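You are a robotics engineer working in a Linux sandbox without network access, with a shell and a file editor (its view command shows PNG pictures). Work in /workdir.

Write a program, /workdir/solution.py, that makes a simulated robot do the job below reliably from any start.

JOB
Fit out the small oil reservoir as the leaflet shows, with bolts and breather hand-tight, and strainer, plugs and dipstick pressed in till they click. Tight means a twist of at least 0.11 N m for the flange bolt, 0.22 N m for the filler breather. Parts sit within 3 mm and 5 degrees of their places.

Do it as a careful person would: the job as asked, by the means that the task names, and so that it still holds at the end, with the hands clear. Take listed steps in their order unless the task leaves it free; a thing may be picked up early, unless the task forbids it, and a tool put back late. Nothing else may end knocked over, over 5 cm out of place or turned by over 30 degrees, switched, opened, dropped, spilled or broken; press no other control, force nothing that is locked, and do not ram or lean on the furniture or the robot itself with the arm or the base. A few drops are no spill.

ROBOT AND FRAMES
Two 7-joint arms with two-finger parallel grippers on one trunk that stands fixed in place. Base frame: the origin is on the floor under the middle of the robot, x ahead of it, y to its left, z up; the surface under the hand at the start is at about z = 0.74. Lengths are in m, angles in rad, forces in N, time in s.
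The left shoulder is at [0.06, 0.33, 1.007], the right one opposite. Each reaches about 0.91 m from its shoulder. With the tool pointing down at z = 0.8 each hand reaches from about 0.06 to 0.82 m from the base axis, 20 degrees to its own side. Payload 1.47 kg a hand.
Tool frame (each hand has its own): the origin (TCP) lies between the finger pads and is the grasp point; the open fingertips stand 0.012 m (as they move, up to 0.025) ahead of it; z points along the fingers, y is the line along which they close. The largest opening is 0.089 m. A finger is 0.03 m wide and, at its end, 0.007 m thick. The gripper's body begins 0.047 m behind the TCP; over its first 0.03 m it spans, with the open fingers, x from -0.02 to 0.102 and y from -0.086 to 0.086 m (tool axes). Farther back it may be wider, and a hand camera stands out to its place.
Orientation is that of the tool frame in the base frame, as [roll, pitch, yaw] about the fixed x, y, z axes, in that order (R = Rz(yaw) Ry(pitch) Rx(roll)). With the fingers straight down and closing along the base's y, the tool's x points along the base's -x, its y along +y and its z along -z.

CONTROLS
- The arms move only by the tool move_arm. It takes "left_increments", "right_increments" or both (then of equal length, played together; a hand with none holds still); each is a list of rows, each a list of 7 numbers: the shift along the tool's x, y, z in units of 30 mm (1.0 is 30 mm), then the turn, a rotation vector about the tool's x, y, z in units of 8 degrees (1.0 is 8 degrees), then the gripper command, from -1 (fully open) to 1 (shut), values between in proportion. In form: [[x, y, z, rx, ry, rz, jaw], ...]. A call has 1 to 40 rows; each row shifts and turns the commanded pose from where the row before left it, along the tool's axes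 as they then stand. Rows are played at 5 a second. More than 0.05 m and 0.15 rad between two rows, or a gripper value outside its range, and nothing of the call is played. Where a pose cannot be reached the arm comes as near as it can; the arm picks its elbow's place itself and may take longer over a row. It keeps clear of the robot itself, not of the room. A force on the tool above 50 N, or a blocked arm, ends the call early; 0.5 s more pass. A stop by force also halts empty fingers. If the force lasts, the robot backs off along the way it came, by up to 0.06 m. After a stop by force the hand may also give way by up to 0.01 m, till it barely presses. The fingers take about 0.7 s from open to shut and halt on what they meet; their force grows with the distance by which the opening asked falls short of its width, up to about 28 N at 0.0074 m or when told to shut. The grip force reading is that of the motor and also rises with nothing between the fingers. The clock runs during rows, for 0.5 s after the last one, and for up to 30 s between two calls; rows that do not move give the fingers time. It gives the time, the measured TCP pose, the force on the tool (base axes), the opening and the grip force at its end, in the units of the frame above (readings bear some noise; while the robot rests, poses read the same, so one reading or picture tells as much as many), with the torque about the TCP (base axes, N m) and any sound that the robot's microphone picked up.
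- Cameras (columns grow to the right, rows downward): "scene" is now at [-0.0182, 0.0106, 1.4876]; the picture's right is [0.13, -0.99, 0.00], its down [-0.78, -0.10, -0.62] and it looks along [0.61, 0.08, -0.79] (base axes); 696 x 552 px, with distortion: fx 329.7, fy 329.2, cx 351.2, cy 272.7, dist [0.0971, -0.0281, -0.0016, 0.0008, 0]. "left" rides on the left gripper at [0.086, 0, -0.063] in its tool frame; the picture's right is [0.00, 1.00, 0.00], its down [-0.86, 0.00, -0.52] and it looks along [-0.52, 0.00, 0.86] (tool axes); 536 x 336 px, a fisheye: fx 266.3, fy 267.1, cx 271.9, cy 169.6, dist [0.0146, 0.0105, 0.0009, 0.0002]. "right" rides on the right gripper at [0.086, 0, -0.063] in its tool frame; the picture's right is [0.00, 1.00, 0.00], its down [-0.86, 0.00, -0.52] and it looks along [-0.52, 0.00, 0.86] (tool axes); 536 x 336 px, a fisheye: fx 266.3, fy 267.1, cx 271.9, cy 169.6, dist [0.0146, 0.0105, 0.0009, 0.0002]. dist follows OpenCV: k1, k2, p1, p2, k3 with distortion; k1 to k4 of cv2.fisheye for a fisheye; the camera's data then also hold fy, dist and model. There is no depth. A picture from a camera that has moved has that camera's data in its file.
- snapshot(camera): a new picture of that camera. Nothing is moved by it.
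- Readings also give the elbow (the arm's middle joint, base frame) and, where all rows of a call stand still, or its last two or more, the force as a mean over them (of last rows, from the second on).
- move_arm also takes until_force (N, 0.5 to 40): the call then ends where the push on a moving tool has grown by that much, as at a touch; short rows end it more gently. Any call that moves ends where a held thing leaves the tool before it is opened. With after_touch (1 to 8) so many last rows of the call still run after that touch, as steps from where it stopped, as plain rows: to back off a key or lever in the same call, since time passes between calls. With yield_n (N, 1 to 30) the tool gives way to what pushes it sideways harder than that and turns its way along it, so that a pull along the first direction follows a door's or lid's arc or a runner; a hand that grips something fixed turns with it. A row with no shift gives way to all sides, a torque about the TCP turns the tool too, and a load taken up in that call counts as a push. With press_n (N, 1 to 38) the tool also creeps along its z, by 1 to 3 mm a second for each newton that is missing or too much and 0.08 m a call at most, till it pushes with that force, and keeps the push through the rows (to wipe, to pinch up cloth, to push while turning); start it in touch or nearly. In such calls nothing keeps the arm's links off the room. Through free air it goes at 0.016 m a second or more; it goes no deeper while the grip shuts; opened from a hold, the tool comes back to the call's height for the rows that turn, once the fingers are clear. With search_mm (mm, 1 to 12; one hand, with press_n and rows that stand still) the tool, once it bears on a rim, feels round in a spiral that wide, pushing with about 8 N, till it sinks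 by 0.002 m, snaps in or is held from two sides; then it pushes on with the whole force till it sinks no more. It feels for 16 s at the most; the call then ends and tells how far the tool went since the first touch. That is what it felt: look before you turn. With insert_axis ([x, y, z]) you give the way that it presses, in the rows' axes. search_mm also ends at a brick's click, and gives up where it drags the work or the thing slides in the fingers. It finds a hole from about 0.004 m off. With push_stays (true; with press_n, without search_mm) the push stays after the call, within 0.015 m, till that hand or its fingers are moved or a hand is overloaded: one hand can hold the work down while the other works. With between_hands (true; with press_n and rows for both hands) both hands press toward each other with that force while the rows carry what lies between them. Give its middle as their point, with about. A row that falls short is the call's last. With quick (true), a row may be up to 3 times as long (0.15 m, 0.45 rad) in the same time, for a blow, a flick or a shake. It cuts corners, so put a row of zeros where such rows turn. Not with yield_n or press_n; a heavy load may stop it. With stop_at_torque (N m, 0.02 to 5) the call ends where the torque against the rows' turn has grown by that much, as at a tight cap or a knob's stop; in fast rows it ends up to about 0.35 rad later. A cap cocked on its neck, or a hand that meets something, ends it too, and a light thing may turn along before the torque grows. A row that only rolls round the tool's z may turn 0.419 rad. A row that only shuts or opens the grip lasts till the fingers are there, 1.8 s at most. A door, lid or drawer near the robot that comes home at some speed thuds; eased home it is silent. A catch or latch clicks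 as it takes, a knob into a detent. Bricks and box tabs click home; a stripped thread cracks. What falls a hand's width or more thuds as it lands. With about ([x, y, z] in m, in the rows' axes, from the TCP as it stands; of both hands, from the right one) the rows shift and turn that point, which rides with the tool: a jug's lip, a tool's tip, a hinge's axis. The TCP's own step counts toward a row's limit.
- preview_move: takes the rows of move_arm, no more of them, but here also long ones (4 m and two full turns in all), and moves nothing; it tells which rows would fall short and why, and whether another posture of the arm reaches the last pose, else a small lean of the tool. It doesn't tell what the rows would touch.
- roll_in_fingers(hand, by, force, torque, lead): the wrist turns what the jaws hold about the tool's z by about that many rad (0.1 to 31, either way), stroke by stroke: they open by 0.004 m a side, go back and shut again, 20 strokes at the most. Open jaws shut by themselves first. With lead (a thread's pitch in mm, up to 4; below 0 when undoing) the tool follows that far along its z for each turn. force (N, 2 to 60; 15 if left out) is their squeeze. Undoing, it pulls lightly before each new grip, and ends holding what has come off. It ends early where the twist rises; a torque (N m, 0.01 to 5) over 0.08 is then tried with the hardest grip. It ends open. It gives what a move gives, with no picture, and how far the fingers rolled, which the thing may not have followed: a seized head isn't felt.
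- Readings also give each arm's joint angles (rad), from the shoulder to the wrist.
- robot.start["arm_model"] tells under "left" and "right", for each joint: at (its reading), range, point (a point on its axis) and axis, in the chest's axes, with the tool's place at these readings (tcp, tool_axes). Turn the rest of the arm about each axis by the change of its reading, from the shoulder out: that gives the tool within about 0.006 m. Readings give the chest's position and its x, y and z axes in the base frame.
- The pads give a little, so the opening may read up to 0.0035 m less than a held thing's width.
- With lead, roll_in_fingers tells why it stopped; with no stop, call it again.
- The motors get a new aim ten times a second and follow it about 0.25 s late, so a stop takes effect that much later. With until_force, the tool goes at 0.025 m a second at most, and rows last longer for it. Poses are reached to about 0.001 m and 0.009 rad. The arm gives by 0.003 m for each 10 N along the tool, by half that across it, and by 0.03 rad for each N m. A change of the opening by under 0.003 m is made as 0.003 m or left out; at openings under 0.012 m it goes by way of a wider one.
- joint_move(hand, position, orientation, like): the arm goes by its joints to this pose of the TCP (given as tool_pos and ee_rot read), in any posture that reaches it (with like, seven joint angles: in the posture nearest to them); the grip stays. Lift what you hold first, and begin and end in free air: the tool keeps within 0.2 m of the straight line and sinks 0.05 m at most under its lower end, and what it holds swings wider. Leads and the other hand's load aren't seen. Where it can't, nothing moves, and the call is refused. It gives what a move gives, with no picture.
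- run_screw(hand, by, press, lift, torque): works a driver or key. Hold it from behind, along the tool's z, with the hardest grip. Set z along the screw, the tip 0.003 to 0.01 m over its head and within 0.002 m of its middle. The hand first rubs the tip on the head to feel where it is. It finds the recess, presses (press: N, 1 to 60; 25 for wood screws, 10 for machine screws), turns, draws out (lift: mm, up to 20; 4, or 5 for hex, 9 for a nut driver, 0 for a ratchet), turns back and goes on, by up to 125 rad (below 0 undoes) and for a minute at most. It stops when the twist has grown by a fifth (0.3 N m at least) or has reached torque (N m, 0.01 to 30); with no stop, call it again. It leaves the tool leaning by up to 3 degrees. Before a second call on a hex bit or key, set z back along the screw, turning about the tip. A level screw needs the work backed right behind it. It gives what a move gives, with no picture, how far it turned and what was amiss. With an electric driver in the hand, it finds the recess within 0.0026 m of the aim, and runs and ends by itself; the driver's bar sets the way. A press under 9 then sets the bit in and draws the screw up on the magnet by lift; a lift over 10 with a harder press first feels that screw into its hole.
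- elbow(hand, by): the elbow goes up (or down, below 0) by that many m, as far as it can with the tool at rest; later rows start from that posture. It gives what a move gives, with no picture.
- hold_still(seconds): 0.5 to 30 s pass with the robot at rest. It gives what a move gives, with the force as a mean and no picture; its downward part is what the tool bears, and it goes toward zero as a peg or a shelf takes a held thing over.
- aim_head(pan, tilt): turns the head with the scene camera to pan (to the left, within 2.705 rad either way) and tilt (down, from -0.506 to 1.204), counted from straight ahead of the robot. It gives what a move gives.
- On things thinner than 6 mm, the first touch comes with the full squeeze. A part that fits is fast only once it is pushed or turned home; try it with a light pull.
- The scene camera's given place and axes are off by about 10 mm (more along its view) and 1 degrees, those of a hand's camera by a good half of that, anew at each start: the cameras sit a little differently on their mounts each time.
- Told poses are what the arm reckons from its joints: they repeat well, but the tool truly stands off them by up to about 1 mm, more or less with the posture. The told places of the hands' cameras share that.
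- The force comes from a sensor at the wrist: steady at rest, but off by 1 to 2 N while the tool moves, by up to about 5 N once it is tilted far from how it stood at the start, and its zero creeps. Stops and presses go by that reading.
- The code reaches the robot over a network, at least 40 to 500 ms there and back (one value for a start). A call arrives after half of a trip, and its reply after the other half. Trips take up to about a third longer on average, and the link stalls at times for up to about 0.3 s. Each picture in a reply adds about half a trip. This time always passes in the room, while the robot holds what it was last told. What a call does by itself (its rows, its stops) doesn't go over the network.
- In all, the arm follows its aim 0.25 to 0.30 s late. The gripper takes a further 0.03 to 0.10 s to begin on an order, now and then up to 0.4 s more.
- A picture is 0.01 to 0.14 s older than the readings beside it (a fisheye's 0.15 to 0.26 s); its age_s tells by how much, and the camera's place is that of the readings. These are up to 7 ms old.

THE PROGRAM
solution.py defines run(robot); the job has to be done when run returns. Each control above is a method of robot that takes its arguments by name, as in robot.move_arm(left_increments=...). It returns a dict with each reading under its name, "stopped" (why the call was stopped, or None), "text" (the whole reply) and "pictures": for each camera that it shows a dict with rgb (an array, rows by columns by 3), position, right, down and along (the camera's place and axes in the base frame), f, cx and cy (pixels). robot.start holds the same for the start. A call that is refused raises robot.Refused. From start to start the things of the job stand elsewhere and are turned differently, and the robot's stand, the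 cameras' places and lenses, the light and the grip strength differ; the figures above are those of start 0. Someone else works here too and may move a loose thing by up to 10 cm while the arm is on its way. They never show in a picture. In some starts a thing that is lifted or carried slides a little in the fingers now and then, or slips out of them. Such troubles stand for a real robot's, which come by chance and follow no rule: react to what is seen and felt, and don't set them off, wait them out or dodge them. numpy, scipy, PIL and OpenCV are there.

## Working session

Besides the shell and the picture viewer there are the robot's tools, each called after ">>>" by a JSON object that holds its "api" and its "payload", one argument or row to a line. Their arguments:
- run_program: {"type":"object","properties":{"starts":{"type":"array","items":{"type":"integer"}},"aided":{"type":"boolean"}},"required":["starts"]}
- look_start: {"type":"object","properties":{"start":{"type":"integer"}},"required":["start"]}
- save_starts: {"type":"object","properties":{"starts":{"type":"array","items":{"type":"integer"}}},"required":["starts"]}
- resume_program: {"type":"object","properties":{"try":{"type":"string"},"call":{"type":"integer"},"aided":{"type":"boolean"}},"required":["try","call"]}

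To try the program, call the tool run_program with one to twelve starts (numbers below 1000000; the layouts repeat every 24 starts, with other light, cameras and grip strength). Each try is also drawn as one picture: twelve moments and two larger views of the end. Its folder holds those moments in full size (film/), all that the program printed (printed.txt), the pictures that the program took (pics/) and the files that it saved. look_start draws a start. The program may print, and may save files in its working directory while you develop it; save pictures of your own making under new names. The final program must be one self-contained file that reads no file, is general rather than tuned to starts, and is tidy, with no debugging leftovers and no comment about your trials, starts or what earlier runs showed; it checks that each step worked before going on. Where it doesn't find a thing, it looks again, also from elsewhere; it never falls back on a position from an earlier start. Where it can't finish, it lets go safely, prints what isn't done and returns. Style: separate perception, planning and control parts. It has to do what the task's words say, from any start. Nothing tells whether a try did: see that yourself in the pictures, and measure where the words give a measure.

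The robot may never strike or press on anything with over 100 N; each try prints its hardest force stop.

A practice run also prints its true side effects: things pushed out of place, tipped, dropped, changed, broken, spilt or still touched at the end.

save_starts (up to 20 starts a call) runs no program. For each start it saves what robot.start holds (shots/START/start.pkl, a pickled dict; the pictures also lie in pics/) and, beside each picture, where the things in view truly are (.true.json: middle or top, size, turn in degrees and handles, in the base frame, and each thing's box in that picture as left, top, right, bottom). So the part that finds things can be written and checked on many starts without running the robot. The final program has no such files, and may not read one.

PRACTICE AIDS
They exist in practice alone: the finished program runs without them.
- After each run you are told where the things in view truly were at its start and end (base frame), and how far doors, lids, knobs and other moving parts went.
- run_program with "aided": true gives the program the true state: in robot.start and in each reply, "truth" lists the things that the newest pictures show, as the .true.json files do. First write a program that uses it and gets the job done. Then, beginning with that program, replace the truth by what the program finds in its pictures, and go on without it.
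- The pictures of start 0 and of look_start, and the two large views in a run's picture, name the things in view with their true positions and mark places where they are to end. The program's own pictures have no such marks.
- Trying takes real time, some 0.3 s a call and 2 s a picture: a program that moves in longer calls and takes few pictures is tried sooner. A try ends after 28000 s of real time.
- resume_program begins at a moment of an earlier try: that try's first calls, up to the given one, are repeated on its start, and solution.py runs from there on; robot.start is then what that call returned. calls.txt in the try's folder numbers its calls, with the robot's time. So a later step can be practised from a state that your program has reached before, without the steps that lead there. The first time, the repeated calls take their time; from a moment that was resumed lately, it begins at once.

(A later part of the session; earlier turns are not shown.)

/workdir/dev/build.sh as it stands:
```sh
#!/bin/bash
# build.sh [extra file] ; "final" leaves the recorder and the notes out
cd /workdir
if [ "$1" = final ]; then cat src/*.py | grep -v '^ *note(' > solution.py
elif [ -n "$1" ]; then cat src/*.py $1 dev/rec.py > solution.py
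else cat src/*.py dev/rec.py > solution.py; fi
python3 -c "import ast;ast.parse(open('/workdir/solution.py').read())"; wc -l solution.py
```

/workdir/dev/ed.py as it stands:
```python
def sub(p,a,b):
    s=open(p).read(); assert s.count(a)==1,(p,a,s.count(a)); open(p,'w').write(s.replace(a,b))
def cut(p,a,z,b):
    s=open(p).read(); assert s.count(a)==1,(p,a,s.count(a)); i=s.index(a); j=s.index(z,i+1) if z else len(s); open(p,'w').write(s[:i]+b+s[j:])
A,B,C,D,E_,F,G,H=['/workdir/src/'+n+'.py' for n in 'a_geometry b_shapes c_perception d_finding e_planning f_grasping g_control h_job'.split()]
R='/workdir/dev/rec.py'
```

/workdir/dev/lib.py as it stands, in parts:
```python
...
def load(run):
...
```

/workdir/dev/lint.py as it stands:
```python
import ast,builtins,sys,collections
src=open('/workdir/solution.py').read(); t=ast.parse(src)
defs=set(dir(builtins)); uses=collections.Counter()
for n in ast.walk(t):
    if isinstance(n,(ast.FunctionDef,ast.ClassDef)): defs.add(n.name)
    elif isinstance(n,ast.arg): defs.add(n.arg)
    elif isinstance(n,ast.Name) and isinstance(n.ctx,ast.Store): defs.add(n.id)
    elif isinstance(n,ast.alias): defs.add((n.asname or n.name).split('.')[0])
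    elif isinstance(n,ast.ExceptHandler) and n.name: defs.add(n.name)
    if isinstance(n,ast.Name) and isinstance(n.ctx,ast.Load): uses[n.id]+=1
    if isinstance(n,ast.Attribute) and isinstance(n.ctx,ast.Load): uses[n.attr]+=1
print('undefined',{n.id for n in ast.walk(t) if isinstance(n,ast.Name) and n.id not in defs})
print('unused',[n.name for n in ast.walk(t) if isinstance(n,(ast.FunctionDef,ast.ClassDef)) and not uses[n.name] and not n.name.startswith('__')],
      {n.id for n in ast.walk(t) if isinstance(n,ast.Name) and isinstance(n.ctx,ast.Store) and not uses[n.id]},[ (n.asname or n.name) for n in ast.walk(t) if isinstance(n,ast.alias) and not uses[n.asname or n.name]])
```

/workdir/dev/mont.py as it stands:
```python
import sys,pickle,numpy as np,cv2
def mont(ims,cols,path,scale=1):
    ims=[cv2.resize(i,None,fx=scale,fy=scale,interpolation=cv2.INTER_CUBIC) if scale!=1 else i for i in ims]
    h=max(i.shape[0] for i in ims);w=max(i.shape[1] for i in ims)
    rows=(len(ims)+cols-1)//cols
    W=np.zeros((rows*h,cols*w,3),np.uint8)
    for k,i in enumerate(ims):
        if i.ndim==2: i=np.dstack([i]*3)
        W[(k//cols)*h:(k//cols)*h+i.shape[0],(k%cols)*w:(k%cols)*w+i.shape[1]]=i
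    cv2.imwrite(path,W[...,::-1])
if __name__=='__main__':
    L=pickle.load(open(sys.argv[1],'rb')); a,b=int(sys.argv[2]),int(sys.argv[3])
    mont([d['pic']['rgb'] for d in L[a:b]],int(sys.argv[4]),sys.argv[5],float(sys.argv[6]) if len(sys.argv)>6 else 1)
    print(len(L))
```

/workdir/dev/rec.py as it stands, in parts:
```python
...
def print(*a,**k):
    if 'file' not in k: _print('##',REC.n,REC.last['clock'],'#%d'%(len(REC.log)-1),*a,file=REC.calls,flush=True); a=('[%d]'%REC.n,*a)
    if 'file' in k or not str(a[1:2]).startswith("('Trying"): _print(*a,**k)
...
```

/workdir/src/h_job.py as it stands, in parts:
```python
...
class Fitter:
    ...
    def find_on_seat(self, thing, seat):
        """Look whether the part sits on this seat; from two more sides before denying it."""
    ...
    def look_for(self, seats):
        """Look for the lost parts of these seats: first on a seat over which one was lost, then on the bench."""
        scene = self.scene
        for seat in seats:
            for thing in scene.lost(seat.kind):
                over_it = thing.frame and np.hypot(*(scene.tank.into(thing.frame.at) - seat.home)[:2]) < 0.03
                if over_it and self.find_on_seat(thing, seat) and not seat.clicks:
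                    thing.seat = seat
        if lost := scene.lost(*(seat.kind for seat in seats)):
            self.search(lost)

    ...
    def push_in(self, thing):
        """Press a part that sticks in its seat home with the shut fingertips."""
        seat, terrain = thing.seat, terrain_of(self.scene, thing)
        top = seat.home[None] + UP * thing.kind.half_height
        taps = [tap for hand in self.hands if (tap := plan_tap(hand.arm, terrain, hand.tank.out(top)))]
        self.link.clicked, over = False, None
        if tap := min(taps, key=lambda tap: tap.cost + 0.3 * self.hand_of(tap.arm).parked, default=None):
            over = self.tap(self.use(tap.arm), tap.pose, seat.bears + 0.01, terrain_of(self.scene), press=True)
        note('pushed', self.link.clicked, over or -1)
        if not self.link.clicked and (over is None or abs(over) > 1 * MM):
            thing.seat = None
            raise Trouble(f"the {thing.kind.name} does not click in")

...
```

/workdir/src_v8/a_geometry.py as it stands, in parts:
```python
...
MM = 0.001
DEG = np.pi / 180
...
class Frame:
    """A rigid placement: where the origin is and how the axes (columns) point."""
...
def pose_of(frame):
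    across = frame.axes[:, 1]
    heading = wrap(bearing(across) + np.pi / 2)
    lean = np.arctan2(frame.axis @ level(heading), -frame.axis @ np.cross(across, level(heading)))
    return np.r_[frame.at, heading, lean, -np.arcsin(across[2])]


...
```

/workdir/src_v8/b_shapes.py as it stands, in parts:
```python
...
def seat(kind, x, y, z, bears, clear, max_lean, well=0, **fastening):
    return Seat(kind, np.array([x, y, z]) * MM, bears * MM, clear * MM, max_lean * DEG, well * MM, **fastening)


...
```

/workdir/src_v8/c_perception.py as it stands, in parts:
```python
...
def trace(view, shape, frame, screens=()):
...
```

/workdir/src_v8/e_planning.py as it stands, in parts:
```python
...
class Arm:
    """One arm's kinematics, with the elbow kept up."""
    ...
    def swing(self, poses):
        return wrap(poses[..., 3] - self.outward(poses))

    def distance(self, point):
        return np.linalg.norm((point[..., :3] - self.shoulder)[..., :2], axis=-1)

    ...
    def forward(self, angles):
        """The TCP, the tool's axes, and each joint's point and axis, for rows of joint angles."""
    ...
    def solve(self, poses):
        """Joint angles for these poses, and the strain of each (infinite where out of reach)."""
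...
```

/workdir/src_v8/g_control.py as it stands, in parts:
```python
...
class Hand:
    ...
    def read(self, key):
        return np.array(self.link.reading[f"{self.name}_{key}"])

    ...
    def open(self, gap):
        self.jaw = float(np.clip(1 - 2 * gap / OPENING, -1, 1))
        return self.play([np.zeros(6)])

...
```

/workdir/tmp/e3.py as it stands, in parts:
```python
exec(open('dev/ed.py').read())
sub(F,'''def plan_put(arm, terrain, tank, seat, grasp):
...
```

```bash
cd /workdir && export OMP_NUM_THREADS=1; cat > dev/flips.py <<'E'
exec(open('dev/lib.py').read())
import re
st=pickle.load(open('/workdir/shots/0/start.pkl','rb')); arms={n[0]:Arm(n,st) for n in('left','right')}
def rows(f):
    for l in open(f):
        m=re.match(r"(\d+) [\d.]+ (\w+) ([lr]) \d+ (?:\{.*?\})? (\[.*?\]) (\[.*?\]) F .* q (\[.*?\])",l)
        if m: yield int(m[1]),m[2],m[3],np.array(eval(m[4])),np.array(eval(m[5])),np.array(eval(m[6]))
if __name__=='__main__':
  n=0
  for f in sorted(sum((glob.glob(p+'/trace.txt') for p in sys.argv[1:]),[])):
    prev={}; n+=1
    for i,c,h,p,r,q in rows(f):
        if i<5: continue
        pose=pose_of(Frame(p,Rotation.from_euler('xyz',r).as_matrix())); a=arms[h]
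        bad=lambda q:q[5]<0 or abs(q[2])>1.5
        if bad(q) and h in prev and not bad(prev[h][1]):
            d=lambda P:'d%.2f z%.2f sw%d l%d'%(a.distance(P),P[2],a.swing(P)/DEG,P[4]/DEG)
            print(f[5:17],i,h,d(prev[h][0]),prev[h][1].tolist(),'->',d(pose),q.tolist(),'plan',a.solve(pose[None])[0][0].round(1).tolist()[3:6],'elbow',a.forward(q[None])[2][0,3].round(2))
        prev[h]=pose,q
  print(n)
E
python3 dev/flips.py runs/02[5-9]* runs/03* | sed 's/, /,/g'
```

```text
025_start132 979 l d0.67 z0.95 sw-45 l44 [-0.8,0.8,1.1,1.8,-0.1,0.5,-1.0] -> d0.30 z1.10 sw0 l0 [-2.7,1.0,2.5,2.2,-0.6,1.8,0.7] plan [2.2,0.0,1.5] elbow [-0.13  0.45  1.2 ]
025_start132 995 r d0.66 z0.95 sw44 l45 [-0.9,0.8,1.1,1.8,-0.1,0.4,-1.0] -> d0.30 z1.10 sw0 l0 [-2.7,1.0,2.4,2.1,-0.6,1.8,0.7] plan [2.2,-0.0,1.6] elbow [-0.13 -0.46  1.2 ]
025_start133 198 r d0.34 z0.82 sw-11 l0 [-1.2,-0.3,1.1,2.7,0.5,0.7,-0.2] -> d0.58 z0.94 sw1 l0 [-1.9,-0.6,2.1,1.6,0.5,1.2,-0.4] plan [1.6,-0.0,1.1] elbow [ 0.16 -0.17  1.23]
025_start134 172 r d0.52 z0.96 sw75 l0 [-0.4,0.5,1.3,1.8,-0.5,1.3,-1.0] -> d0.30 z1.10 sw0 l0 [-2.7,1.0,2.5,2.2,-0.6,1.8,0.7] plan [2.2,0.0,1.5] elbow [-0.13 -0.45  1.2 ]
025_start134 256 l d0.30 z1.10 sw0 l0 [-0.8,-0.6,-0.0,2.2,-0.0,1.5,0.0] -> d0.56 z0.89 sw41 l0 [-1.2,-0.6,2.0,1.8,0.6,1.1,0.3] plan [1.8,-0.0,1.0] elbow [0.04 0.14 1.24]
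025_start136 82 r d0.30 z1.10 sw0 l0 [-0.8,-0.6,-0.0,2.2,-0.0,1.5,0.0] -> d0.58 z0.83 sw-55 l29 [-1.1,-0.9,2.0,2.0,0.6,0.5,0.8] plan [2.0,-0.8,0.6] elbow [-0.01 -0.09  1.17]
025_start136 406 r d0.76 z0.85 sw0 l14 [0.3,1.0,0.1,1.0,-0.1,0.9,0.0] -> d0.61 z0.84 sw23 l45 [-0.6,0.7,0.9,2.2,0.2,-0.2,-0.9] plan [2.0,1.8,0.3] elbow [ 0.26 -0.42  1.21]
025_start137 592 r d0.86 z0.82 sw28 l60 [-0.2,1.4,0.8,0.8,0.3,0.2,-1.2] -> d0.50 z0.81 sw-95 l59 [-0.1,1.4,0.1,0.8,2.1,-1.7,-0.8] plan [1.7,-0.9,1.4] elbow [ 0.36 -0.35  1.01]
025_start138 113 r d0.52 z0.94 sw7 l0 [-0.4,0.5,1.2,1.9,-0.5,1.2,0.2] -> d0.30 z1.10 sw0 l0 [-2.5,1.1,2.4,2.1,-0.7,1.9,0.8] plan [2.2,-0.0,1.5] elbow [-0.11 -0.5   1.17]
025_start139 82 r d0.30 z1.10 sw0 l0 [-0.8,-0.6,-0.0,2.2,-0.0,1.5,0.0] -> d0.71 z0.84 sw-82 l5 [-1.5,-1.2,2.1,0.8,0.9,1.4,1.2] plan [0.9,-0.1,1.2] elbow [ 0.09 -0.04  1.09]
025_start139 646 r d0.42 z0.90 sw118 l-15 [0.4,-0.2,0.5,2.4,-0.2,0.7,-1.8] -> d0.41 z0.81 sw-64 l29 [-0.5,-0.6,1.7,2.6,0.2,0.4,1.3] plan [2.5,-0.9,0.6] elbow [-0.07 -0.2   1.25]
025_start140 114 r d0.59 z0.94 sw5 l0 [-0.1,0.7,1.1,1.5,-0.6,1.3,0.3] -> d0.30 z1.10 sw0 l0 [-2.5,1.1,2.4,2.1,-0.7,1.9,0.8] plan [2.2,-0.0,1.5] elbow [-0.11 -0.5   1.17]
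025_start140 159 l d0.35 z0.82 sw5 l0 [-1.0,-0.3,1.1,2.7,0.4,0.6,-0.2] -> d0.54 z0.94 sw27 l0 [-1.6,-0.5,2.0,1.8,0.5,1.2,0.1] plan [1.8,-0.0,1.1] elbow [0.11 0.17 1.25]
025_start140 240 l d0.48 z0.97 sw-53 l0 [-0.8,0.2,1.4,2.0,-0.2,1.1,-0.8] -> d0.30 z1.10 sw0 l0 [-2.7,1.0,2.4,2.1,-0.6,1.8,0.7] plan [2.2,-0.0,1.5] elbow [-0.13  0.46  1.2 ]
025_start140 253 r d0.30 z1.10 sw0 l0 [-0.8,-0.6,-0.0,2.2,-0.0,1.6,0.0] -> d0.55 z0.83 sw-23 l0 [-1.3,-0.6,2.2,1.8,0.6,1.0,0.0] plan [1.9,-0.0,0.8] elbow [ 0.05 -0.13  1.23]
025_start142 64 r d0.34 z0.96 sw-76 l14 [-1.4,-0.7,0.8,2.5,0.3,1.1,1.1] -> d0.55 z0.96 sw-21 l29 [-1.8,-0.1,1.6,2.2,-0.2,0.4,0.6] plan [2.2,-0.5,0.5] elbow [ 0.12 -0.31  1.3 ]
025_start142 86 r d0.30 z1.10 sw0 l0 [-0.8,-0.6,-0.0,2.2,-0.0,1.5,0.0] -> d0.69 z0.84 sw-64 l0 [-1.7,-1.1,2.3,0.9,0.8,1.4,0.8] plan [1.0,0.0,1.2] elbow [ 0.13 -0.06  1.11]
025_start142 692 r d0.69 z0.97 sw-39 l15 [0.1,0.8,0.9,1.2,-0.8,1.3,1.1] -> d0.30 z1.10 sw0 l0 [-2.5,1.2,2.4,2.1,-0.7,2.0,0.9] plan [2.2,0.0,1.5] elbow [-0.13 -0.51  1.15]
025_start142 695 l d0.30 z1.10 sw0 l0 [-0.8,-0.6,-0.0,2.2,-0.0,1.5,0.0] -> d0.56 z0.97 sw0 l15 [-0.9,-0.3,1.9,2.0,0.5,0.8,-0.3] plan [2.0,-0.0,0.8] elbow [0.04 0.22 1.28]
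025_start143 254 l d0.72 z0.95 sw-44 l44 [-0.6,0.9,1.0,1.5,-0.2,0.5,-0.9] -> d0.30 z1.10 sw0 l0 [-2.7,1.0,2.5,2.1,-0.6,1.8,0.7] plan [2.2,0.0,1.5] elbow [-0.13  0.45  1.2 ]
025_start143 270 r d0.70 z0.95 sw44 l44 [-0.8,0.9,1.1,1.6,-0.2,0.5,-0.9] -> d0.30 z1.10 sw0 l0 [-2.7,1.0,2.4,2.2,-0.6,1.8,0.7] plan [2.2,0.0,1.5] elbow [-0.13 -0.46  1.2 ]
025_start143 286 l d0.74 z0.92 sw-48 l44 [-0.6,1.1,1.2,1.4,-0.4,0.7,-0.8] -> d0.30 z1.10 sw0 l0 [-2.7,1.0,2.5,2.1,-0.6,1.8,0.7] plan [2.2,-0.0,1.5] elbow [-0.13  0.45  1.2 ]
026_start144 114 r d0.70 z0.94 sw-7 l10 [0.1,0.9,0.9,1.2,-0.7,1.2,0.5] -> d0.30 z1.10 sw0 l0 [-2.6,1.1,2.4,2.1,-0.6,1.9,0.8] plan [2.2,0.0,1.5] elbow [-0.13 -0.49  1.17]
026_start144 541 l d0.61 z0.99 sw-44 l0 [-0.3,0.7,1.1,1.3,-0.6,1.5,-0.4] -> d0.30 z1.10 sw0 l0 [-2.7,1.0,2.4,2.1,-0.6,1.8,0.7] plan [2.2,-0.0,1.5] elbow [-0.13  0.46  1.2 ]
026_start145 508 r d0.75 z0.96 sw-20 l30 [0.1,0.8,0.8,1.2,-1.0,1.0,0.9] -> d0.30 z1.10 sw0 l0 [-2.5,1.1,2.4,2.1,-0.7,1.9,0.8] plan [2.2,-0.0,1.6] elbow [-0.11 -0.5   1.17]
026_start145 573 l d0.70 z0.96 sw-139 l-14 [0.2,0.9,1.1,1.1,-1.0,1.4,-2.0] -> d0.30 z1.10 sw0 l0 [-2.7,1.0,2.4,2.1,-0.6,1.8,0.7] plan [2.2,0.0,1.5] elbow [-0.13  0.46  1.2 ]
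026_start145 629 r d0.45 z0.92 sw26 l44 [-0.3,-0.2,0.3,2.6,1.5,0.4,-1.8] -> d0.63 z0.93 sw-68 l-14 [-2.7,-0.9,2.2,1.1,0.9,1.7,0.8] plan [1.1,0.2,1.4] elbow [ 0.3  -0.26  1.17]
026_start145 648 l d0.67 z0.95 sw-44 l45 [-0.7,0.8,1.1,1.8,-0.2,0.5,-0.9] -> d0.30 z1.10 sw0 l0 [-2.7,1.0,2.4,2.1,-0.6,1.8,0.7] plan [2.2,-0.0,1.5] elbow [-0.13  0.46  1.2 ]
026_start145 718 l d0.78 z0.95 sw-44 l44 [0.3,1.2,1.2,1.2,-0.6,0.7,-0.7] -> d0.30 z1.10 sw0 l0 [-2.6,1.1,2.4,2.1,-0.6,1.9,0.8] plan [2.2,-0.0,1.5] elbow [-0.13  0.49  1.17]
026_start145 759 r d0.45 z0.92 sw27 l44 [-0.3,-0.2,0.3,2.6,1.5,0.4,-1.9] -> d0.63 z0.92 sw-68 l-15 [-2.7,-0.9,2.2,1.1,0.9,1.7,0.8] plan [1.1,0.2,1.4] elbow [ 0.3  -0.26  1.17]
026_start145 790 l d0.71 z0.95 sw-44 l45 [-0.6,0.9,1.1,1.6,-0.3,0.5,-0.8] -> d0.30 z1.10 sw0 l0 [-2.7,1.0,2.4,2.1,-0.6,1.8,0.7] plan [2.2,-0.0,1.6] elbow [-0.13  0.46  1.2 ]
026_start145 879 r d0.68 z0.98 sw59 l15 [-0.2,1.0,1.1,1.1,-0.6,1.4,-0.8] -> d0.30 z1.10 sw0 l0 [-2.7,1.0,2.5,2.1,-0.6,1.8,0.7] plan [2.2,-0.0,1.6] elbow [-0.13 -0.45  1.2 ]
026_start145 913 l d0.72 z0.95 sw-44 l44 [-0.6,0.9,1.1,1.5,-0.2,0.6,-0.9] -> d0.30 z1.10 sw0 l0 [-2.7,1.0,2.4,2.1,-0.6,1.8,0.7] plan [2.2,-0.0,1.5] elbow [-0.13  0.46  1.2 ]
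026_start145 1002 r d0.69 z0.98 sw58 l15 [-0.2,0.9,1.1,1.0,-0.6,1.4,-0.8] -> d0.30 z1.10 sw0 l0 [-2.7,1.0,2.4,2.1,-0.6,1.8,0.7] plan [2.2,-0.0,1.5] elbow [-0.13 -0.46  1.2 ]
026_start145 1029 l d0.70 z0.95 sw-44 l45 [-0.7,0.8,1.1,1.7,-0.1,0.5,-0.9] -> d0.30 z1.10 sw0 l0 [-2.7,1.0,2.5,2.1,-0.6,1.8,0.7] plan [2.2,-0.0,1.5] elbow [-0.13  0.45  1.2 ]
026_start145 1045 r d0.68 z0.95 sw45 l44 [-0.9,0.8,1.1,1.8,-0.1,0.5,-1.0] -> d0.30 z1.10 sw0 l0 [-2.7,1.0,2.4,2.2,-0.6,1.8,0.7] plan [2.2,0.0,1.5] elbow [-0.13 -0.46  1.2 ]
026_start146 12 l d0.53 z0.98 sw-98 l0 [-0.2,0.4,1.1,1.8,-0.4,1.2,-1.5] -> d0.50 z0.97 sw-158 l-14 [-1.0,0.3,1.8,2.2,-0.5,0.9,-2.4] plan [2.2,-0.1,0.8] elbow [0.14 0.37 1.29]
026_start146 191 l d0.30 z1.10 sw0 l0 [-0.8,-0.6,-0.0,2.2,-0.0,1.5,0.0] -> d0.69 z0.83 sw-8 l0 [-1.5,-1.1,2.4,1.0,0.7,1.3,-0.4] plan [1.8,0.0,1.1] elbow [0.08 0.05 1.11]
026_start146 385 l d0.30 z1.10 sw0 l0 [-0.8,-0.6,-0.0,2.2,-0.0,1.5,0.0] -> d0.44 z0.83 sw41 l14 [-0.6,-0.6,1.7,2.5,0.7,0.6,0.3] plan [2.5,-0.4,0.5] elbow [-0.05  0.19  1.25]
026_start147 632 r d0.73 z0.95 sw44 l44 [-0.4,0.9,1.1,1.5,-0.3,0.6,-0.8] -> d0.30 z1.10 sw0 l0 [-2.7,1.0,2.5,2.1,-0.6,1.8,0.7] plan [2.2,0.0,1.5] elbow [-0.13 -0.45  1.2 ]
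026_start147 650 l d0.78 z0.99 sw-44 l44 [-0.1,1.1,1.2,1.0,-0.5,0.9,-0.7] -> d0.30 z1.10 sw0 l0 [-2.7,1.0,2.5,2.1,-0.6,1.8,0.7] plan [2.2,-0.0,1.6] elbow [-0.13  0.45  1.2 ]
026_start147 682 r d0.45 z0.82 sw72 l44 [-2.1,0.9,1.3,2.4,-0.1,0.5,-1.6] -> d0.45 z0.91 sw72 l44 [-2.3,0.8,1.6,2.3,-0.0,0.7,-1.5] plan [2.3,0.9,1.1] elbow [-0.04 -0.52  1.21]
026_start147 806 l d0.69 z0.95 sw-44 l44 [-0.7,0.8,1.1,1.7,-0.2,0.5,-0.9] -> d0.30 z1.10 sw0 l0 [-2.7,1.0,2.4,2.1,-0.6,1.8,0.7] plan [2.2,0.0,1.5] elbow [-0.13  0.46  1.2 ]
026_start147 924 l d0.73 z0.95 sw-44 l44 [-0.5,0.9,1.0,1.4,-0.2,0.6,-0.9] -> d0.30 z1.10 sw0 l0 [-2.7,1.0,2.4,2.2,-0.6,1.8,0.7] plan [2.2,-0.0,1.5] elbow [-0.13  0.46  1.2 ]
026_start147 965 l d0.71 z0.92 sw-48 l45 [-0.1,1.1,1.2,1.5,-0.5,0.6,-0.8] -> d0.30 z1.11 sw0 l0 [-2.7,1.0,2.5,2.1,-0.6,1.8,0.7] plan [2.2,-0.0,1.6] elbow [-0.13  0.45  1.2 ]
026_start147 1189 l d0.73 z0.95 sw-44 l45 [-0.7,0.9,1.0,1.5,-0.1,0.6,-0.9] -> d0.30 z1.10 sw0 l0 [-2.7,1.0,2.4,2.1,-0.6,1.8,0.7] plan [2.2,-0.0,1.6] elbow [-0.13  0.46  1.2 ]
026_start148 312 l d0.53 z0.83 sw20 l15 [-0.1,0.4,0.8,2.2,-0.8,0.6,0.9] -> d0.47 z0.79 sw-24 l45 [0.0,0.5,0.3,2.6,-0.8,-0.7,-0.1] plan [2.5,2.2,0.4] elbow [0.24 0.31 1.24]
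026_start149 89 l d0.61 z0.83 sw-62 l0 [-0.5,0.7,0.5,1.6,-0.4,1.0,-0.9] -> d0.44 z0.92 sw-55 l45 [-1.6,0.4,2.0,2.6,0.7,0.6,-1.8] plan [2.5,1.1,0.9] elbow [0.1  0.43 1.29]
026_start149 101 l d0.48 z0.85 sw-49 l45 [-0.8,0.5,1.4,2.5,0.9,0.3,-1.9] -> d0.44 z0.92 sw-55 l44 [-1.6,0.4,2.0,2.6,0.7,0.6,-1.8] plan [2.5,1.1,0.8] elbow [0.1  0.43 1.29]
026_start150 106 r d0.38 z0.96 sw-131 l-34 [-0.5,-0.8,0.8,2.6,1.2,1.3,1.3] -> d0.72 z0.99 sw0 l10 [-2.0,-1.0,2.3,0.8,0.7,1.4,-0.2] plan [0.8,-0.0,1.3] elbow [ 0.21 -0.1   1.14]
026_start150 183 l d0.41 z0.85 sw-100 l0 [-0.7,-0.1,1.3,2.4,0.1,0.7,-1.8] -> d0.43 z0.87 sw0 l0 [-1.0,-0.5,1.6,2.3,0.6,0.9,-0.4] plan [2.3,0.0,0.8] elbow [0.03 0.18 1.26]
026_start151 342 l d0.30 z1.10 sw0 l0 [-0.8,-0.6,-0.0,2.2,-0.0,1.5,0.0] -> d0.51 z0.83 sw41 l14 [-1.4,-0.4,2.2,2.2,0.3,0.5,0.6] plan [2.2,-0.4,0.5] elbow [0.08 0.18 1.27]
026_start152 250 l d0.30 z1.10 sw0 l0 [-0.8,-0.6,-0.0,2.2,-0.0,1.5,0.0] -> d0.70 z0.83 sw45 l0 [-1.7,-1.1,2.3,0.9,0.8,1.4,0.5] plan [0.9,0.0,1.2] elbow [0.13 0.06 1.11]
026_start153 71 r d0.68 z0.96 sw-20 l29 [-0.2,0.6,0.9,1.6,-1.0,0.8,1.0] -> d0.30 z1.10 sw0 l0 [-2.5,1.1,2.4,2.1,-0.7,1.9,0.8] plan [2.2,0.0,1.5] elbow [-0.11 -0.5   1.17]
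026_start153 534 l d0.42 z0.96 sw0 l15 [-0.0,-0.5,0.9,2.4,0.6,0.9,-0.4] -> d0.70 z0.96 sw0 l14 [-1.5,-0.8,2.3,1.2,0.7,1.1,-0.3] plan [1.2,0.0,1.0] elbow [0.08 0.09 1.19]
026_start153 586 r d0.69 z0.95 sw45 l44 [-0.7,0.9,1.2,1.7,-0.3,0.5,-0.8] -> d0.30 z1.10 sw0 l0 [-2.7,1.0,2.5,2.2,-0.6,1.8,0.7] plan [2.2,0.0,1.5] elbow [-0.13 -0.45  1.2 ]
026_start153 629 r d0.78 z0.96 sw0 l30 [0.2,0.9,0.9,1.1,-0.9,0.8,0.4] -> d0.30 z1.10 sw0 l0 [-2.5,1.1,2.4,2.1,-0.6,1.9,0.8] plan [2.2,-0.0,1.6] elbow [-0.11 -0.5   1.17]
026_start153 685 r d0.70 z0.95 sw44 l44 [-0.6,1.0,1.2,1.6,-0.4,0.5,-0.7] -> d0.30 z1.10 sw0 l0 [-2.7,1.0,2.4,2.2,-0.6,1.8,0.7] plan [2.2,0.0,1.5] elbow [-0.13 -0.46  1.2 ]
026_start153 790 r d0.67 z0.95 sw45 l45 [-0.6,0.8,1.2,1.8,-0.2,0.5,-0.9] -> d0.30 z1.10 sw0 l0 [-2.7,1.0,2.5,2.1,-0.6,1.8,0.7] plan [2.2,-0.0,1.6] elbow [-0.13 -0.45  1.2 ]
026_start153 1150 l d0.39 z0.96 sw0 l15 [0.0,-0.6,0.8,2.5,0.6,0.9,-0.5] -> d0.66 z0.96 sw0 l15 [-1.4,-0.7,2.2,1.5,0.6,1.0,-0.3] plan [1.5,-0.0,0.9] elbow [0.07 0.11 1.21]
026_start154 460 r d0.68 z0.95 sw45 l45 [-0.8,0.8,1.1,1.7,-0.2,0.5,-0.9] -> d0.30 z1.10 sw0 l0 [-2.7,1.0,2.5,2.2,-0.6,1.8,0.7] plan [2.2,-0.0,1.5] elbow [-0.13 -0.45  1.2 ]
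026_start154 658 l d0.68 z0.95 sw-45 l45 [-0.8,0.8,1.1,1.8,-0.1,0.5,-1.0] -> d0.30 z1.10 sw0 l0 [-2.7,1.0,2.5,2.1,-0.6,1.8,0.7] plan [2.2,-0.0,1.5] elbow [-0.13  0.45  1.2 ]
026_start154 674 r d0.67 z0.95 sw44 l44 [-0.9,0.8,1.1,1.8,-0.1,0.5,-0.9] -> d0.30 z1.10 sw0 l0 [-2.7,1.0,2.5,2.2,-0.6,1.8,0.7] plan [2.2,-0.0,1.5] elbow [-0.13 -0.45  1.2 ]
026_start154 764 l d0.72 z0.95 sw-44 l44 [-0.6,0.9,1.0,1.5,-0.2,0.5,-0.9] -> d0.30 z1.10 sw0 l0 [-2.7,1.0,2.5,2.1,-0.6,1.8,0.7] plan [2.2,-0.0,1.5] elbow [-0.13  0.45  1.2 ]
026_start154 974 l d0.72 z0.95 sw-44 l44 [-0.7,0.9,1.0,1.6,-0.1,0.5,-1.0] -> d0.30 z1.10 sw0 l0 [-2.7,1.0,2.5,2.1,-0.6,1.8,0.7] plan [2.2,0.0,1.5] elbow [-0.13  0.45  1.2 ]
026_start154 1080 l d0.68 z0.95 sw-45 l45 [-0.9,0.7,1.1,1.8,0.0,0.5,-1.0] -> d0.30 z1.10 sw0 l0 [-2.7,1.0,2.5,2.1,-0.6,1.8,0.7] plan [2.2,-0.0,1.5] elbow [-0.13  0.45  1.2 ]
026_start154 1096 r d0.72 z0.95 sw44 l44 [-0.6,0.9,1.1,1.5,-0.3,0.6,-0.8] -> d0.30 z1.10 sw0 l0 [-2.7,1.0,2.5,2.2,-0.6,1.8,0.7] plan [2.2,-0.0,1.5] elbow [-0.13 -0.45  1.2 ]
026_start155 862 l d0.70 z0.95 sw-44 l44 [-0.7,0.8,1.0,1.6,-0.1,0.5,-1.0] -> d0.29 z1.10 sw0 l0 [-2.7,1.0,2.5,2.2,-0.6,1.8,0.7] plan [2.2,0.0,1.5] elbow [-0.13  0.45  1.2 ]
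026_start155 878 r d0.71 z0.95 sw44 l44 [-0.7,0.9,1.1,1.6,-0.2,0.5,-0.9] -> d0.30 z1.10 sw0 l0 [-2.7,1.0,2.5,2.1,-0.6,1.8,0.7] plan [2.2,0.0,1.5] elbow [-0.13 -0.45  1.2 ]
026_start155 894 l d0.72 z0.92 sw-48 l45 [-0.7,1.1,1.2,1.5,-0.4,0.6,-0.8] -> d0.30 z1.10 sw0 l0 [-2.7,1.0,2.4,2.1,-0.6,1.8,0.7] plan [2.2,0.0,1.5] elbow [-0.13  0.46  1.2 ]
026_start155 965 r d0.64 z0.90 sw60 l15 [-0.5,0.8,0.9,1.5,-0.4,1.0,-0.9] -> d0.54 z0.83 sw24 l44 [-0.9,0.6,1.0,2.5,-0.1,-0.3,-0.7] plan [2.3,1.9,0.3] elbow [ 0.21 -0.45  1.23]
026_start155 998 l d0.71 z0.95 sw-44 l44 [-0.7,0.8,1.0,1.6,-0.1,0.5,-0.9] -> d0.30 z1.10 sw0 l0 [-2.7,1.0,2.4,2.1,-0.6,1.8,0.7] plan [2.2,0.0,1.5] elbow [-0.13  0.46  1.2 ]
026_start155 1014 r d0.69 z0.95 sw45 l44 [-0.8,0.8,1.1,1.7,-0.1,0.5,-0.9] -> d0.30 z1.10 sw0 l0 [-2.7,1.0,2.5,2.2,-0.6,1.8,0.7] plan [2.2,0.0,1.5] elbow [-0.13 -0.45  1.2 ]
026_start155 1156 l d0.74 z0.95 sw-44 l44 [-0.5,1.0,1.0,1.4,-0.2,0.6,-0.9] -> d0.30 z1.10 sw0 l0 [-2.7,1.0,2.4,2.1,-0.6,1.8,0.7] plan [2.2,0.0,1.5] elbow [-0.13  0.46  1.2 ]
027_start132 377 l d0.72 z0.94 sw-39 l14 [0.0,1.0,1.0,1.0,-0.7,1.2,-0.5] -> d0.30 z1.10 sw0 l0 [-2.7,1.0,2.4,2.1,-0.6,1.8,0.7] plan [2.2,0.0,1.5] elbow [-0.13  0.46  1.2 ]
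027_start132 457 l d0.61 z0.96 sw1 l0 [-0.3,0.8,1.1,1.3,-0.7,1.4,0.4] -> d0.30 z1.10 sw0 l0 [-2.6,1.1,2.4,2.1,-0.6,1.9,0.8] plan [2.2,0.0,1.5] elbow [-0.13  0.49  1.17]
027_start147 130 r d0.47 z0.92 sw-99 l59 [-1.2,-1.5,1.5,1.9,0.5,1.4,1.4] -> d0.47 z0.81 sw-99 l59 [-1.2,-1.6,1.7,1.8,0.6,1.3,1.5] plan [1.8,-0.8,1.5] elbow [ 0.   -0.04  0.99]
027_start153 247 l d0.30 z1.10 sw0 l0 [-0.8,-0.6,-0.0,2.2,-0.0,1.5,0.0] -> d0.63 z0.83 sw88 l0 [-1.3,-1.0,2.0,1.4,0.9,1.3,1.1] plan [1.5,-0.0,1.0] elbow [0.04 0.07 1.15]
027_start153 682 l d0.30 z1.10 sw0 l0 [-0.8,-0.6,-0.0,2.2,-0.0,1.5,0.0] -> d0.54 z0.85 sw84 l0 [-1.4,-0.6,2.1,1.9,0.6,1.0,1.0] plan [1.9,-0.0,0.9] elbow [0.07 0.14 1.23]
027_start153 722 l d0.30 z1.10 sw0 l0 [-0.8,-0.6,-0.0,2.2,-0.0,1.5,0.0] -> d0.54 z0.85 sw84 l0 [-1.4,-0.7,2.1,1.9,0.7,1.0,1.0] plan [1.9,-0.0,0.9] elbow [0.07 0.12 1.21]
027_start153 744 l d0.30 z1.10 sw0 l0 [-0.8,-0.6,-0.0,2.2,-0.0,1.5,0.0] -> d0.55 z0.85 sw83 l0 [-1.5,-0.7,2.1,1.8,0.7,1.0,1.0] plan [1.9,-0.0,0.9] elbow [0.09 0.12 1.21]
027_start153 753 l d0.30 z1.10 sw0 l0 [-0.8,-0.6,-0.0,2.2,-0.0,1.5,0.0] -> d0.55 z0.91 sw71 l26 [-1.1,-0.9,1.7,1.9,0.5,0.9,1.0] plan [1.9,-0.6,0.9] elbow [0.   0.1  1.18]
027_start154 138 r d0.68 z0.95 sw44 l44 [-0.8,0.8,1.1,1.7,-0.2,0.5,-0.9] -> d0.30 z1.10 sw0 l0 [-2.7,1.0,2.4,2.1,-0.6,1.8,0.7] plan [2.2,-0.0,1.5] elbow [-0.13 -0.46  1.2 ]
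027_start154 344 r d0.67 z0.95 sw44 l45 [-0.9,0.8,1.1,1.8,-0.1,0.5,-1.0] -> d0.30 z1.10 sw0 l0 [-2.7,1.0,2.5,2.1,-0.6,1.8,0.7] plan [2.2,0.0,1.5] elbow [-0.13 -0.45  1.2 ]
027_start154 750 r d0.72 z0.95 sw44 l44 [-0.6,0.9,1.1,1.5,-0.3,0.6,-0.8] -> d0.30 z1.10 sw0 l0 [-2.7,1.0,2.5,2.2,-0.6,1.8,0.7] plan [2.2,0.0,1.5] elbow [-0.13 -0.45  1.2 ]
027_start154 852 r d0.68 z0.95 sw44 l44 [-0.8,0.8,1.2,1.8,-0.2,0.5,-0.9] -> d0.30 z1.10 sw0 l0 [-2.7,1.0,2.4,2.1,-0.6,1.8,0.7] plan [2.2,0.0,1.5] elbow [-0.13 -0.46  1.2 ]
027_start154 1059 r d0.68 z0.95 sw45 l44 [-0.9,0.8,1.1,1.8,-0.1,0.5,-1.0] -> d0.30 z1.10 sw0 l0 [-2.7,1.0,2.5,2.2,-0.6,1.8,0.7] plan [2.2,0.0,1.5] elbow [-0.13 -0.45  1.2 ]
027_start156 377 l d0.72 z0.94 sw-39 l15 [0.0,1.0,1.0,1.0,-0.7,1.2,-0.5] -> d0.30 z1.10 sw0 l0 [-2.7,1.0,2.4,2.2,-0.6,1.8,0.7] plan [2.2,0.0,1.5] elbow [-0.13  0.46  1.2 ]
027_start156 456 l d0.61 z0.96 sw-71 l0 [-0.3,0.9,1.2,1.3,-0.8,1.5,-0.8] -> d0.30 z1.10 sw0 l0 [-2.7,1.0,2.4,2.1,-0.6,1.8,0.7] plan [2.2,-0.0,1.6] elbow [-0.13  0.46  1.2 ]
028_start160 72 l d0.30 z1.10 sw0 l0 [-0.9,-0.6,0.0,2.2,0.0,1.5,-0.0] -> d0.47 z0.84 sw41 l14 [-1.4,-0.3,2.0,2.4,0.1,0.5,0.7] plan [2.4,-0.4,0.5] elbow [0.09 0.22 1.28]
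028_start160 385 r d0.76 z0.85 sw0 l15 [0.1,1.0,0.4,1.0,-0.4,1.0,0.2] -> d0.61 z0.84 sw23 l44 [-0.6,0.7,0.8,2.2,-0.4,-0.2,-0.4] plan [2.0,1.7,0.3] elbow [ 0.26 -0.42  1.21]
028_start165 38 r d0.62 z0.94 sw-1 l0 [-0.1,0.8,1.1,1.3,-0.7,1.4,0.4] -> d0.30 z1.10 sw0 l0 [-2.5,1.1,2.4,2.1,-0.7,1.9,0.8] plan [2.2,0.0,1.5] elbow [-0.11 -0.5   1.17]
028_start165 265 l d0.30 z1.10 sw0 l0 [-0.8,-0.6,-0.0,2.2,-0.0,1.5,0.0] -> d0.52 z0.83 sw41 l14 [-1.4,-0.5,2.2,2.2,0.4,0.5,0.5] plan [2.2,-0.4,0.5] elbow [0.07 0.16 1.25]
028_start165 603 l d0.49 z0.91 sw-138 l-15 [-0.8,0.3,1.5,2.2,-0.7,0.8,-1.9] -> d0.30 z1.10 sw0 l0 [-2.7,1.0,2.4,2.1,-0.6,1.8,0.7] plan [2.2,0.0,1.5] elbow [-0.13  0.46  1.2 ]
028_start169 478 r d0.56 z0.96 sw48 l0 [-0.3,0.6,1.2,1.7,-0.5,1.3,-0.5] -> d0.29 z1.10 sw0 l0 [-2.7,1.0,2.4,2.1,-0.6,1.8,0.7] plan [2.2,-0.0,1.5] elbow [-0.13 -0.46  1.2 ]
028_start172 80 l d0.64 z0.83 sw-100 l0 [-0.6,0.8,0.6,1.4,-0.4,1.1,-1.5] -> d0.63 z0.82 sw-22 l60 [-1.2,1.2,1.1,2.2,0.2,-0.5,-1.3] plan [2.0,2.3,0.5] elbow [0.21 0.58 1.09]
028_start172 525 l d0.30 z1.10 sw0 l0 [-0.8,-0.6,-0.0,2.2,-0.0,1.5,0.0] -> d0.51 z0.81 sw43 l44 [-1.0,-0.9,2.0,2.4,0.6,0.0,0.7] plan [2.3,-1.6,0.6] elbow [-0.03  0.1   1.17]
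028_start176 90 r d0.70 z0.81 sw137 l-30 [0.6,0.9,0.6,1.5,-1.2,0.9,-1.6] -> d0.72 z0.81 sw-38 l60 [1.2,1.3,0.0,0.9,1.7,-0.8,-1.2] plan [1.6,-1.7,0.7] elbow [ 0.17 -0.05  1.04]
028_start176 261 l d0.30 z1.10 sw0 l0 [-0.8,-0.6,-0.0,2.2,-0.0,1.5,0.0] -> d0.70 z0.83 sw46 l0 [-1.7,-1.1,2.3,0.9,0.8,1.4,0.5] plan [0.9,-0.0,1.2] elbow [0.13 0.06 1.11]
028_start187 12 l d0.53 z0.98 sw118 l0 [0.2,0.2,0.6,1.8,-0.1,1.2,2.2] -> d0.51 z0.97 sw-137 l-15 [-0.8,0.1,1.6,2.1,-0.4,0.9,-2.1] plan [2.1,-0.3,0.9] elbow [0.12 0.31 1.3 ]
028_start187 233 l d0.34 z0.82 sw88 l0 [-0.6,-0.7,1.4,2.6,0.9,0.9,0.9] -> d0.34 z0.77 sw89 l0 [-0.8,-0.7,1.7,2.6,1.1,0.8,0.8] plan [2.7,-0.0,0.4] elbow [-0.04  0.15  1.23]
028_start187 265 l d0.34 z0.82 sw88 l0 [-0.6,-0.7,1.4,2.6,0.9,0.9,0.9] -> d0.34 z0.77 sw88 l0 [-0.8,-0.6,1.7,2.6,1.0,0.7,0.8] plan [2.7,0.0,0.4] elbow [-0.02  0.17  1.25]
028_start187 271 l d0.34 z0.92 sw89 l0 [-0.4,-0.8,1.0,2.5,0.7,1.2,1.0] -> d0.53 z0.94 sw-8 l0 [-1.5,-0.4,2.1,1.8,0.4,1.1,-0.4] plan [1.8,-0.0,1.1] elbow [0.1  0.19 1.27]
028_start187 429 r d0.54 z0.97 sw29 l0 [-0.5,0.6,1.3,1.7,-0.6,1.3,-0.1] -> d0.29 z1.10 sw0 l0 [-2.6,1.1,2.4,2.1,-0.6,1.9,0.8] plan [2.2,-0.0,1.5] elbow [-0.13 -0.49  1.17]
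028_start187 553 r d0.65 z0.82 sw-20 l0 [-0.3,1.1,1.1,1.3,-1.0,1.3,0.8] -> d0.45 z0.94 sw-22 l0 [-0.8,0.7,1.7,2.1,-0.7,1.3,1.0] plan [2.2,0.0,1.0] elbow [ 0.23 -0.43  1.24]
028_start187 764 l d0.30 z1.10 sw0 l0 [-0.8,-0.6,-0.0,2.2,-0.0,1.5,0.0] -> d0.74 z0.96 sw0 l29 [-1.4,-0.8,2.3,1.4,0.8,0.7,-0.4] plan [1.5,0.0,0.6] elbow [0.06 0.09 1.19]
028_start187 867 r d0.26 z0.96 sw-75 l15 [-1.1,-1.1,0.7,2.7,0.4,1.3,0.9] -> d0.52 z0.96 sw-77 l14 [-2.0,-0.6,1.7,1.9,0.4,1.1,1.1] plan [1.9,-0.3,1.1] elbow [ 0.18 -0.2   1.25]
028_start187 921 r d0.70 z0.96 sw-21 l30 [0.1,0.7,0.9,1.5,-1.0,0.8,1.0] -> d0.30 z1.10 sw0 l0 [-2.5,1.1,2.4,2.1,-0.7,1.9,0.9] plan [2.2,0.0,1.5] elbow [-0.11 -0.5   1.17]
028_start187 928 l d0.47 z0.96 sw0 l14 [-0.2,-0.4,1.1,2.3,0.5,0.8,-0.4] -> d0.71 z0.96 sw0 l29 [-1.3,-0.7,2.3,1.6,0.8,0.7,-0.5] plan [1.6,0.0,0.5] elbow [0.04 0.11 1.21]
030_start311 86 l d0.72 z0.95 sw-44 l44 [-0.6,0.9,1.0,1.5,-0.2,0.5,-0.9] -> d0.30 z1.10 sw0 l0 [-2.7,1.0,2.5,2.1,-0.6,1.8,0.7] plan [2.2,-0.0,1.5] elbow [-0.13  0.45  1.2 ]
030_start311 118 l d0.30 z1.10 sw0 l0 [-0.8,-0.6,-0.0,2.2,-0.0,1.5,0.0] -> d0.66 z0.95 sw114 l0 [-1.9,-0.9,2.2,1.0,0.7,1.5,1.7] plan [1.0,0.0,1.4] elbow [0.18 0.11 1.17]
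034_start313 101 l d0.43 z0.83 sw0 l0 [-1.1,0.2,1.0,2.4,-0.2,0.7,0.2] -> d0.43 z0.82 sw-15 l45 [-1.3,0.4,1.0,2.9,-0.2,-0.6,-0.4] plan [2.6,2.4,0.3] elbow [0.14 0.45 1.27]
034_start313 118 l d0.43 z0.85 sw-100 l0 [-1.4,0.2,1.4,2.3,-0.3,0.8,-1.5] -> d0.43 z0.90 sw-100 l0 [-1.8,0.2,1.8,2.3,-0.3,0.9,-1.5] plan [2.3,-0.0,0.9] elbow [0.1  0.39 1.3 ]
034_start313 233 r d0.53 z0.95 sw99 l89 [-1.4,1.4,1.3,1.5,0.2,1.5,-1.8] -> d0.30 z1.10 sw0 l0 [-2.9,0.9,2.5,2.2,-0.5,1.7,0.6] plan [2.2,0.0,1.5] elbow [-0.13 -0.41  1.22]
034_start319 338 l d0.30 z1.10 sw0 l0 [-0.8,-0.6,-0.0,2.2,-0.0,1.5,0.0] -> d0.51 z0.83 sw41 l15 [-1.4,-0.4,2.2,2.2,0.3,0.5,0.6] plan [2.2,-0.4,0.5] elbow [0.08 0.18 1.27]
034_start319 447 l d0.30 z1.10 sw0 l0 [-0.8,-0.6,-0.0,2.2,-0.0,1.5,0.0] -> d0.51 z0.83 sw41 l15 [-1.4,-0.4,2.2,2.2,0.3,0.5,0.6] plan [2.2,-0.4,0.5] elbow [0.08 0.18 1.27]
034_start320 80 l d0.39 z0.83 sw-100 l0 [-0.2,-0.0,0.4,2.5,0.0,0.7,-1.8] -> d0.39 z0.82 sw24 l44 [2.6,-0.7,-1.9,2.8,1.0,-1.3,-0.5] plan [2.8,-2.1,0.4] elbow [0.26 0.39 1.22]
034_start320 117 l d0.48 z0.82 sw-43 l45 [-1.7,0.8,1.2,2.6,-0.3,-0.0,-1.0] -> d0.48 z0.77 sw-43 l45 [-1.5,0.9,1.0,2.5,-0.4,-0.1,-1.0] plan [2.4,1.7,0.6] elbow [0.12 0.57 1.17]
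034_start320 451 l d0.49 z0.90 sw-100 l0 [-0.3,0.5,1.4,2.0,-0.6,1.1,-1.3] -> d0.30 z1.10 sw0 l0 [-2.7,1.0,2.4,2.1,-0.6,1.8,0.7] plan [2.2,-0.0,1.5] elbow [-0.13  0.46  1.2 ]
46
```

```bash
cd /workdir && python3 - <<'E'
exec(open('dev/ed.py').read())
sub(H,"self.find_on_seat(thing, seat) and not seat.clicks:","self.find_on_seat(thing, seat):")
sub(H,"abs(over) > 1 * MM","abs(over) > 2 * MM")
sub(H,"Press a part that sticks in its seat home","Press a part that stands in its seat home")
E
dev/build.sh final; python3 dev/lint.py; rm -rf src_v8; cp -r src src_v8; rm -rf runs/028*/pics runs/034*/pics
```

```text
2407 solution.py
undefined set()
unused ['run'] {'_'} []
```

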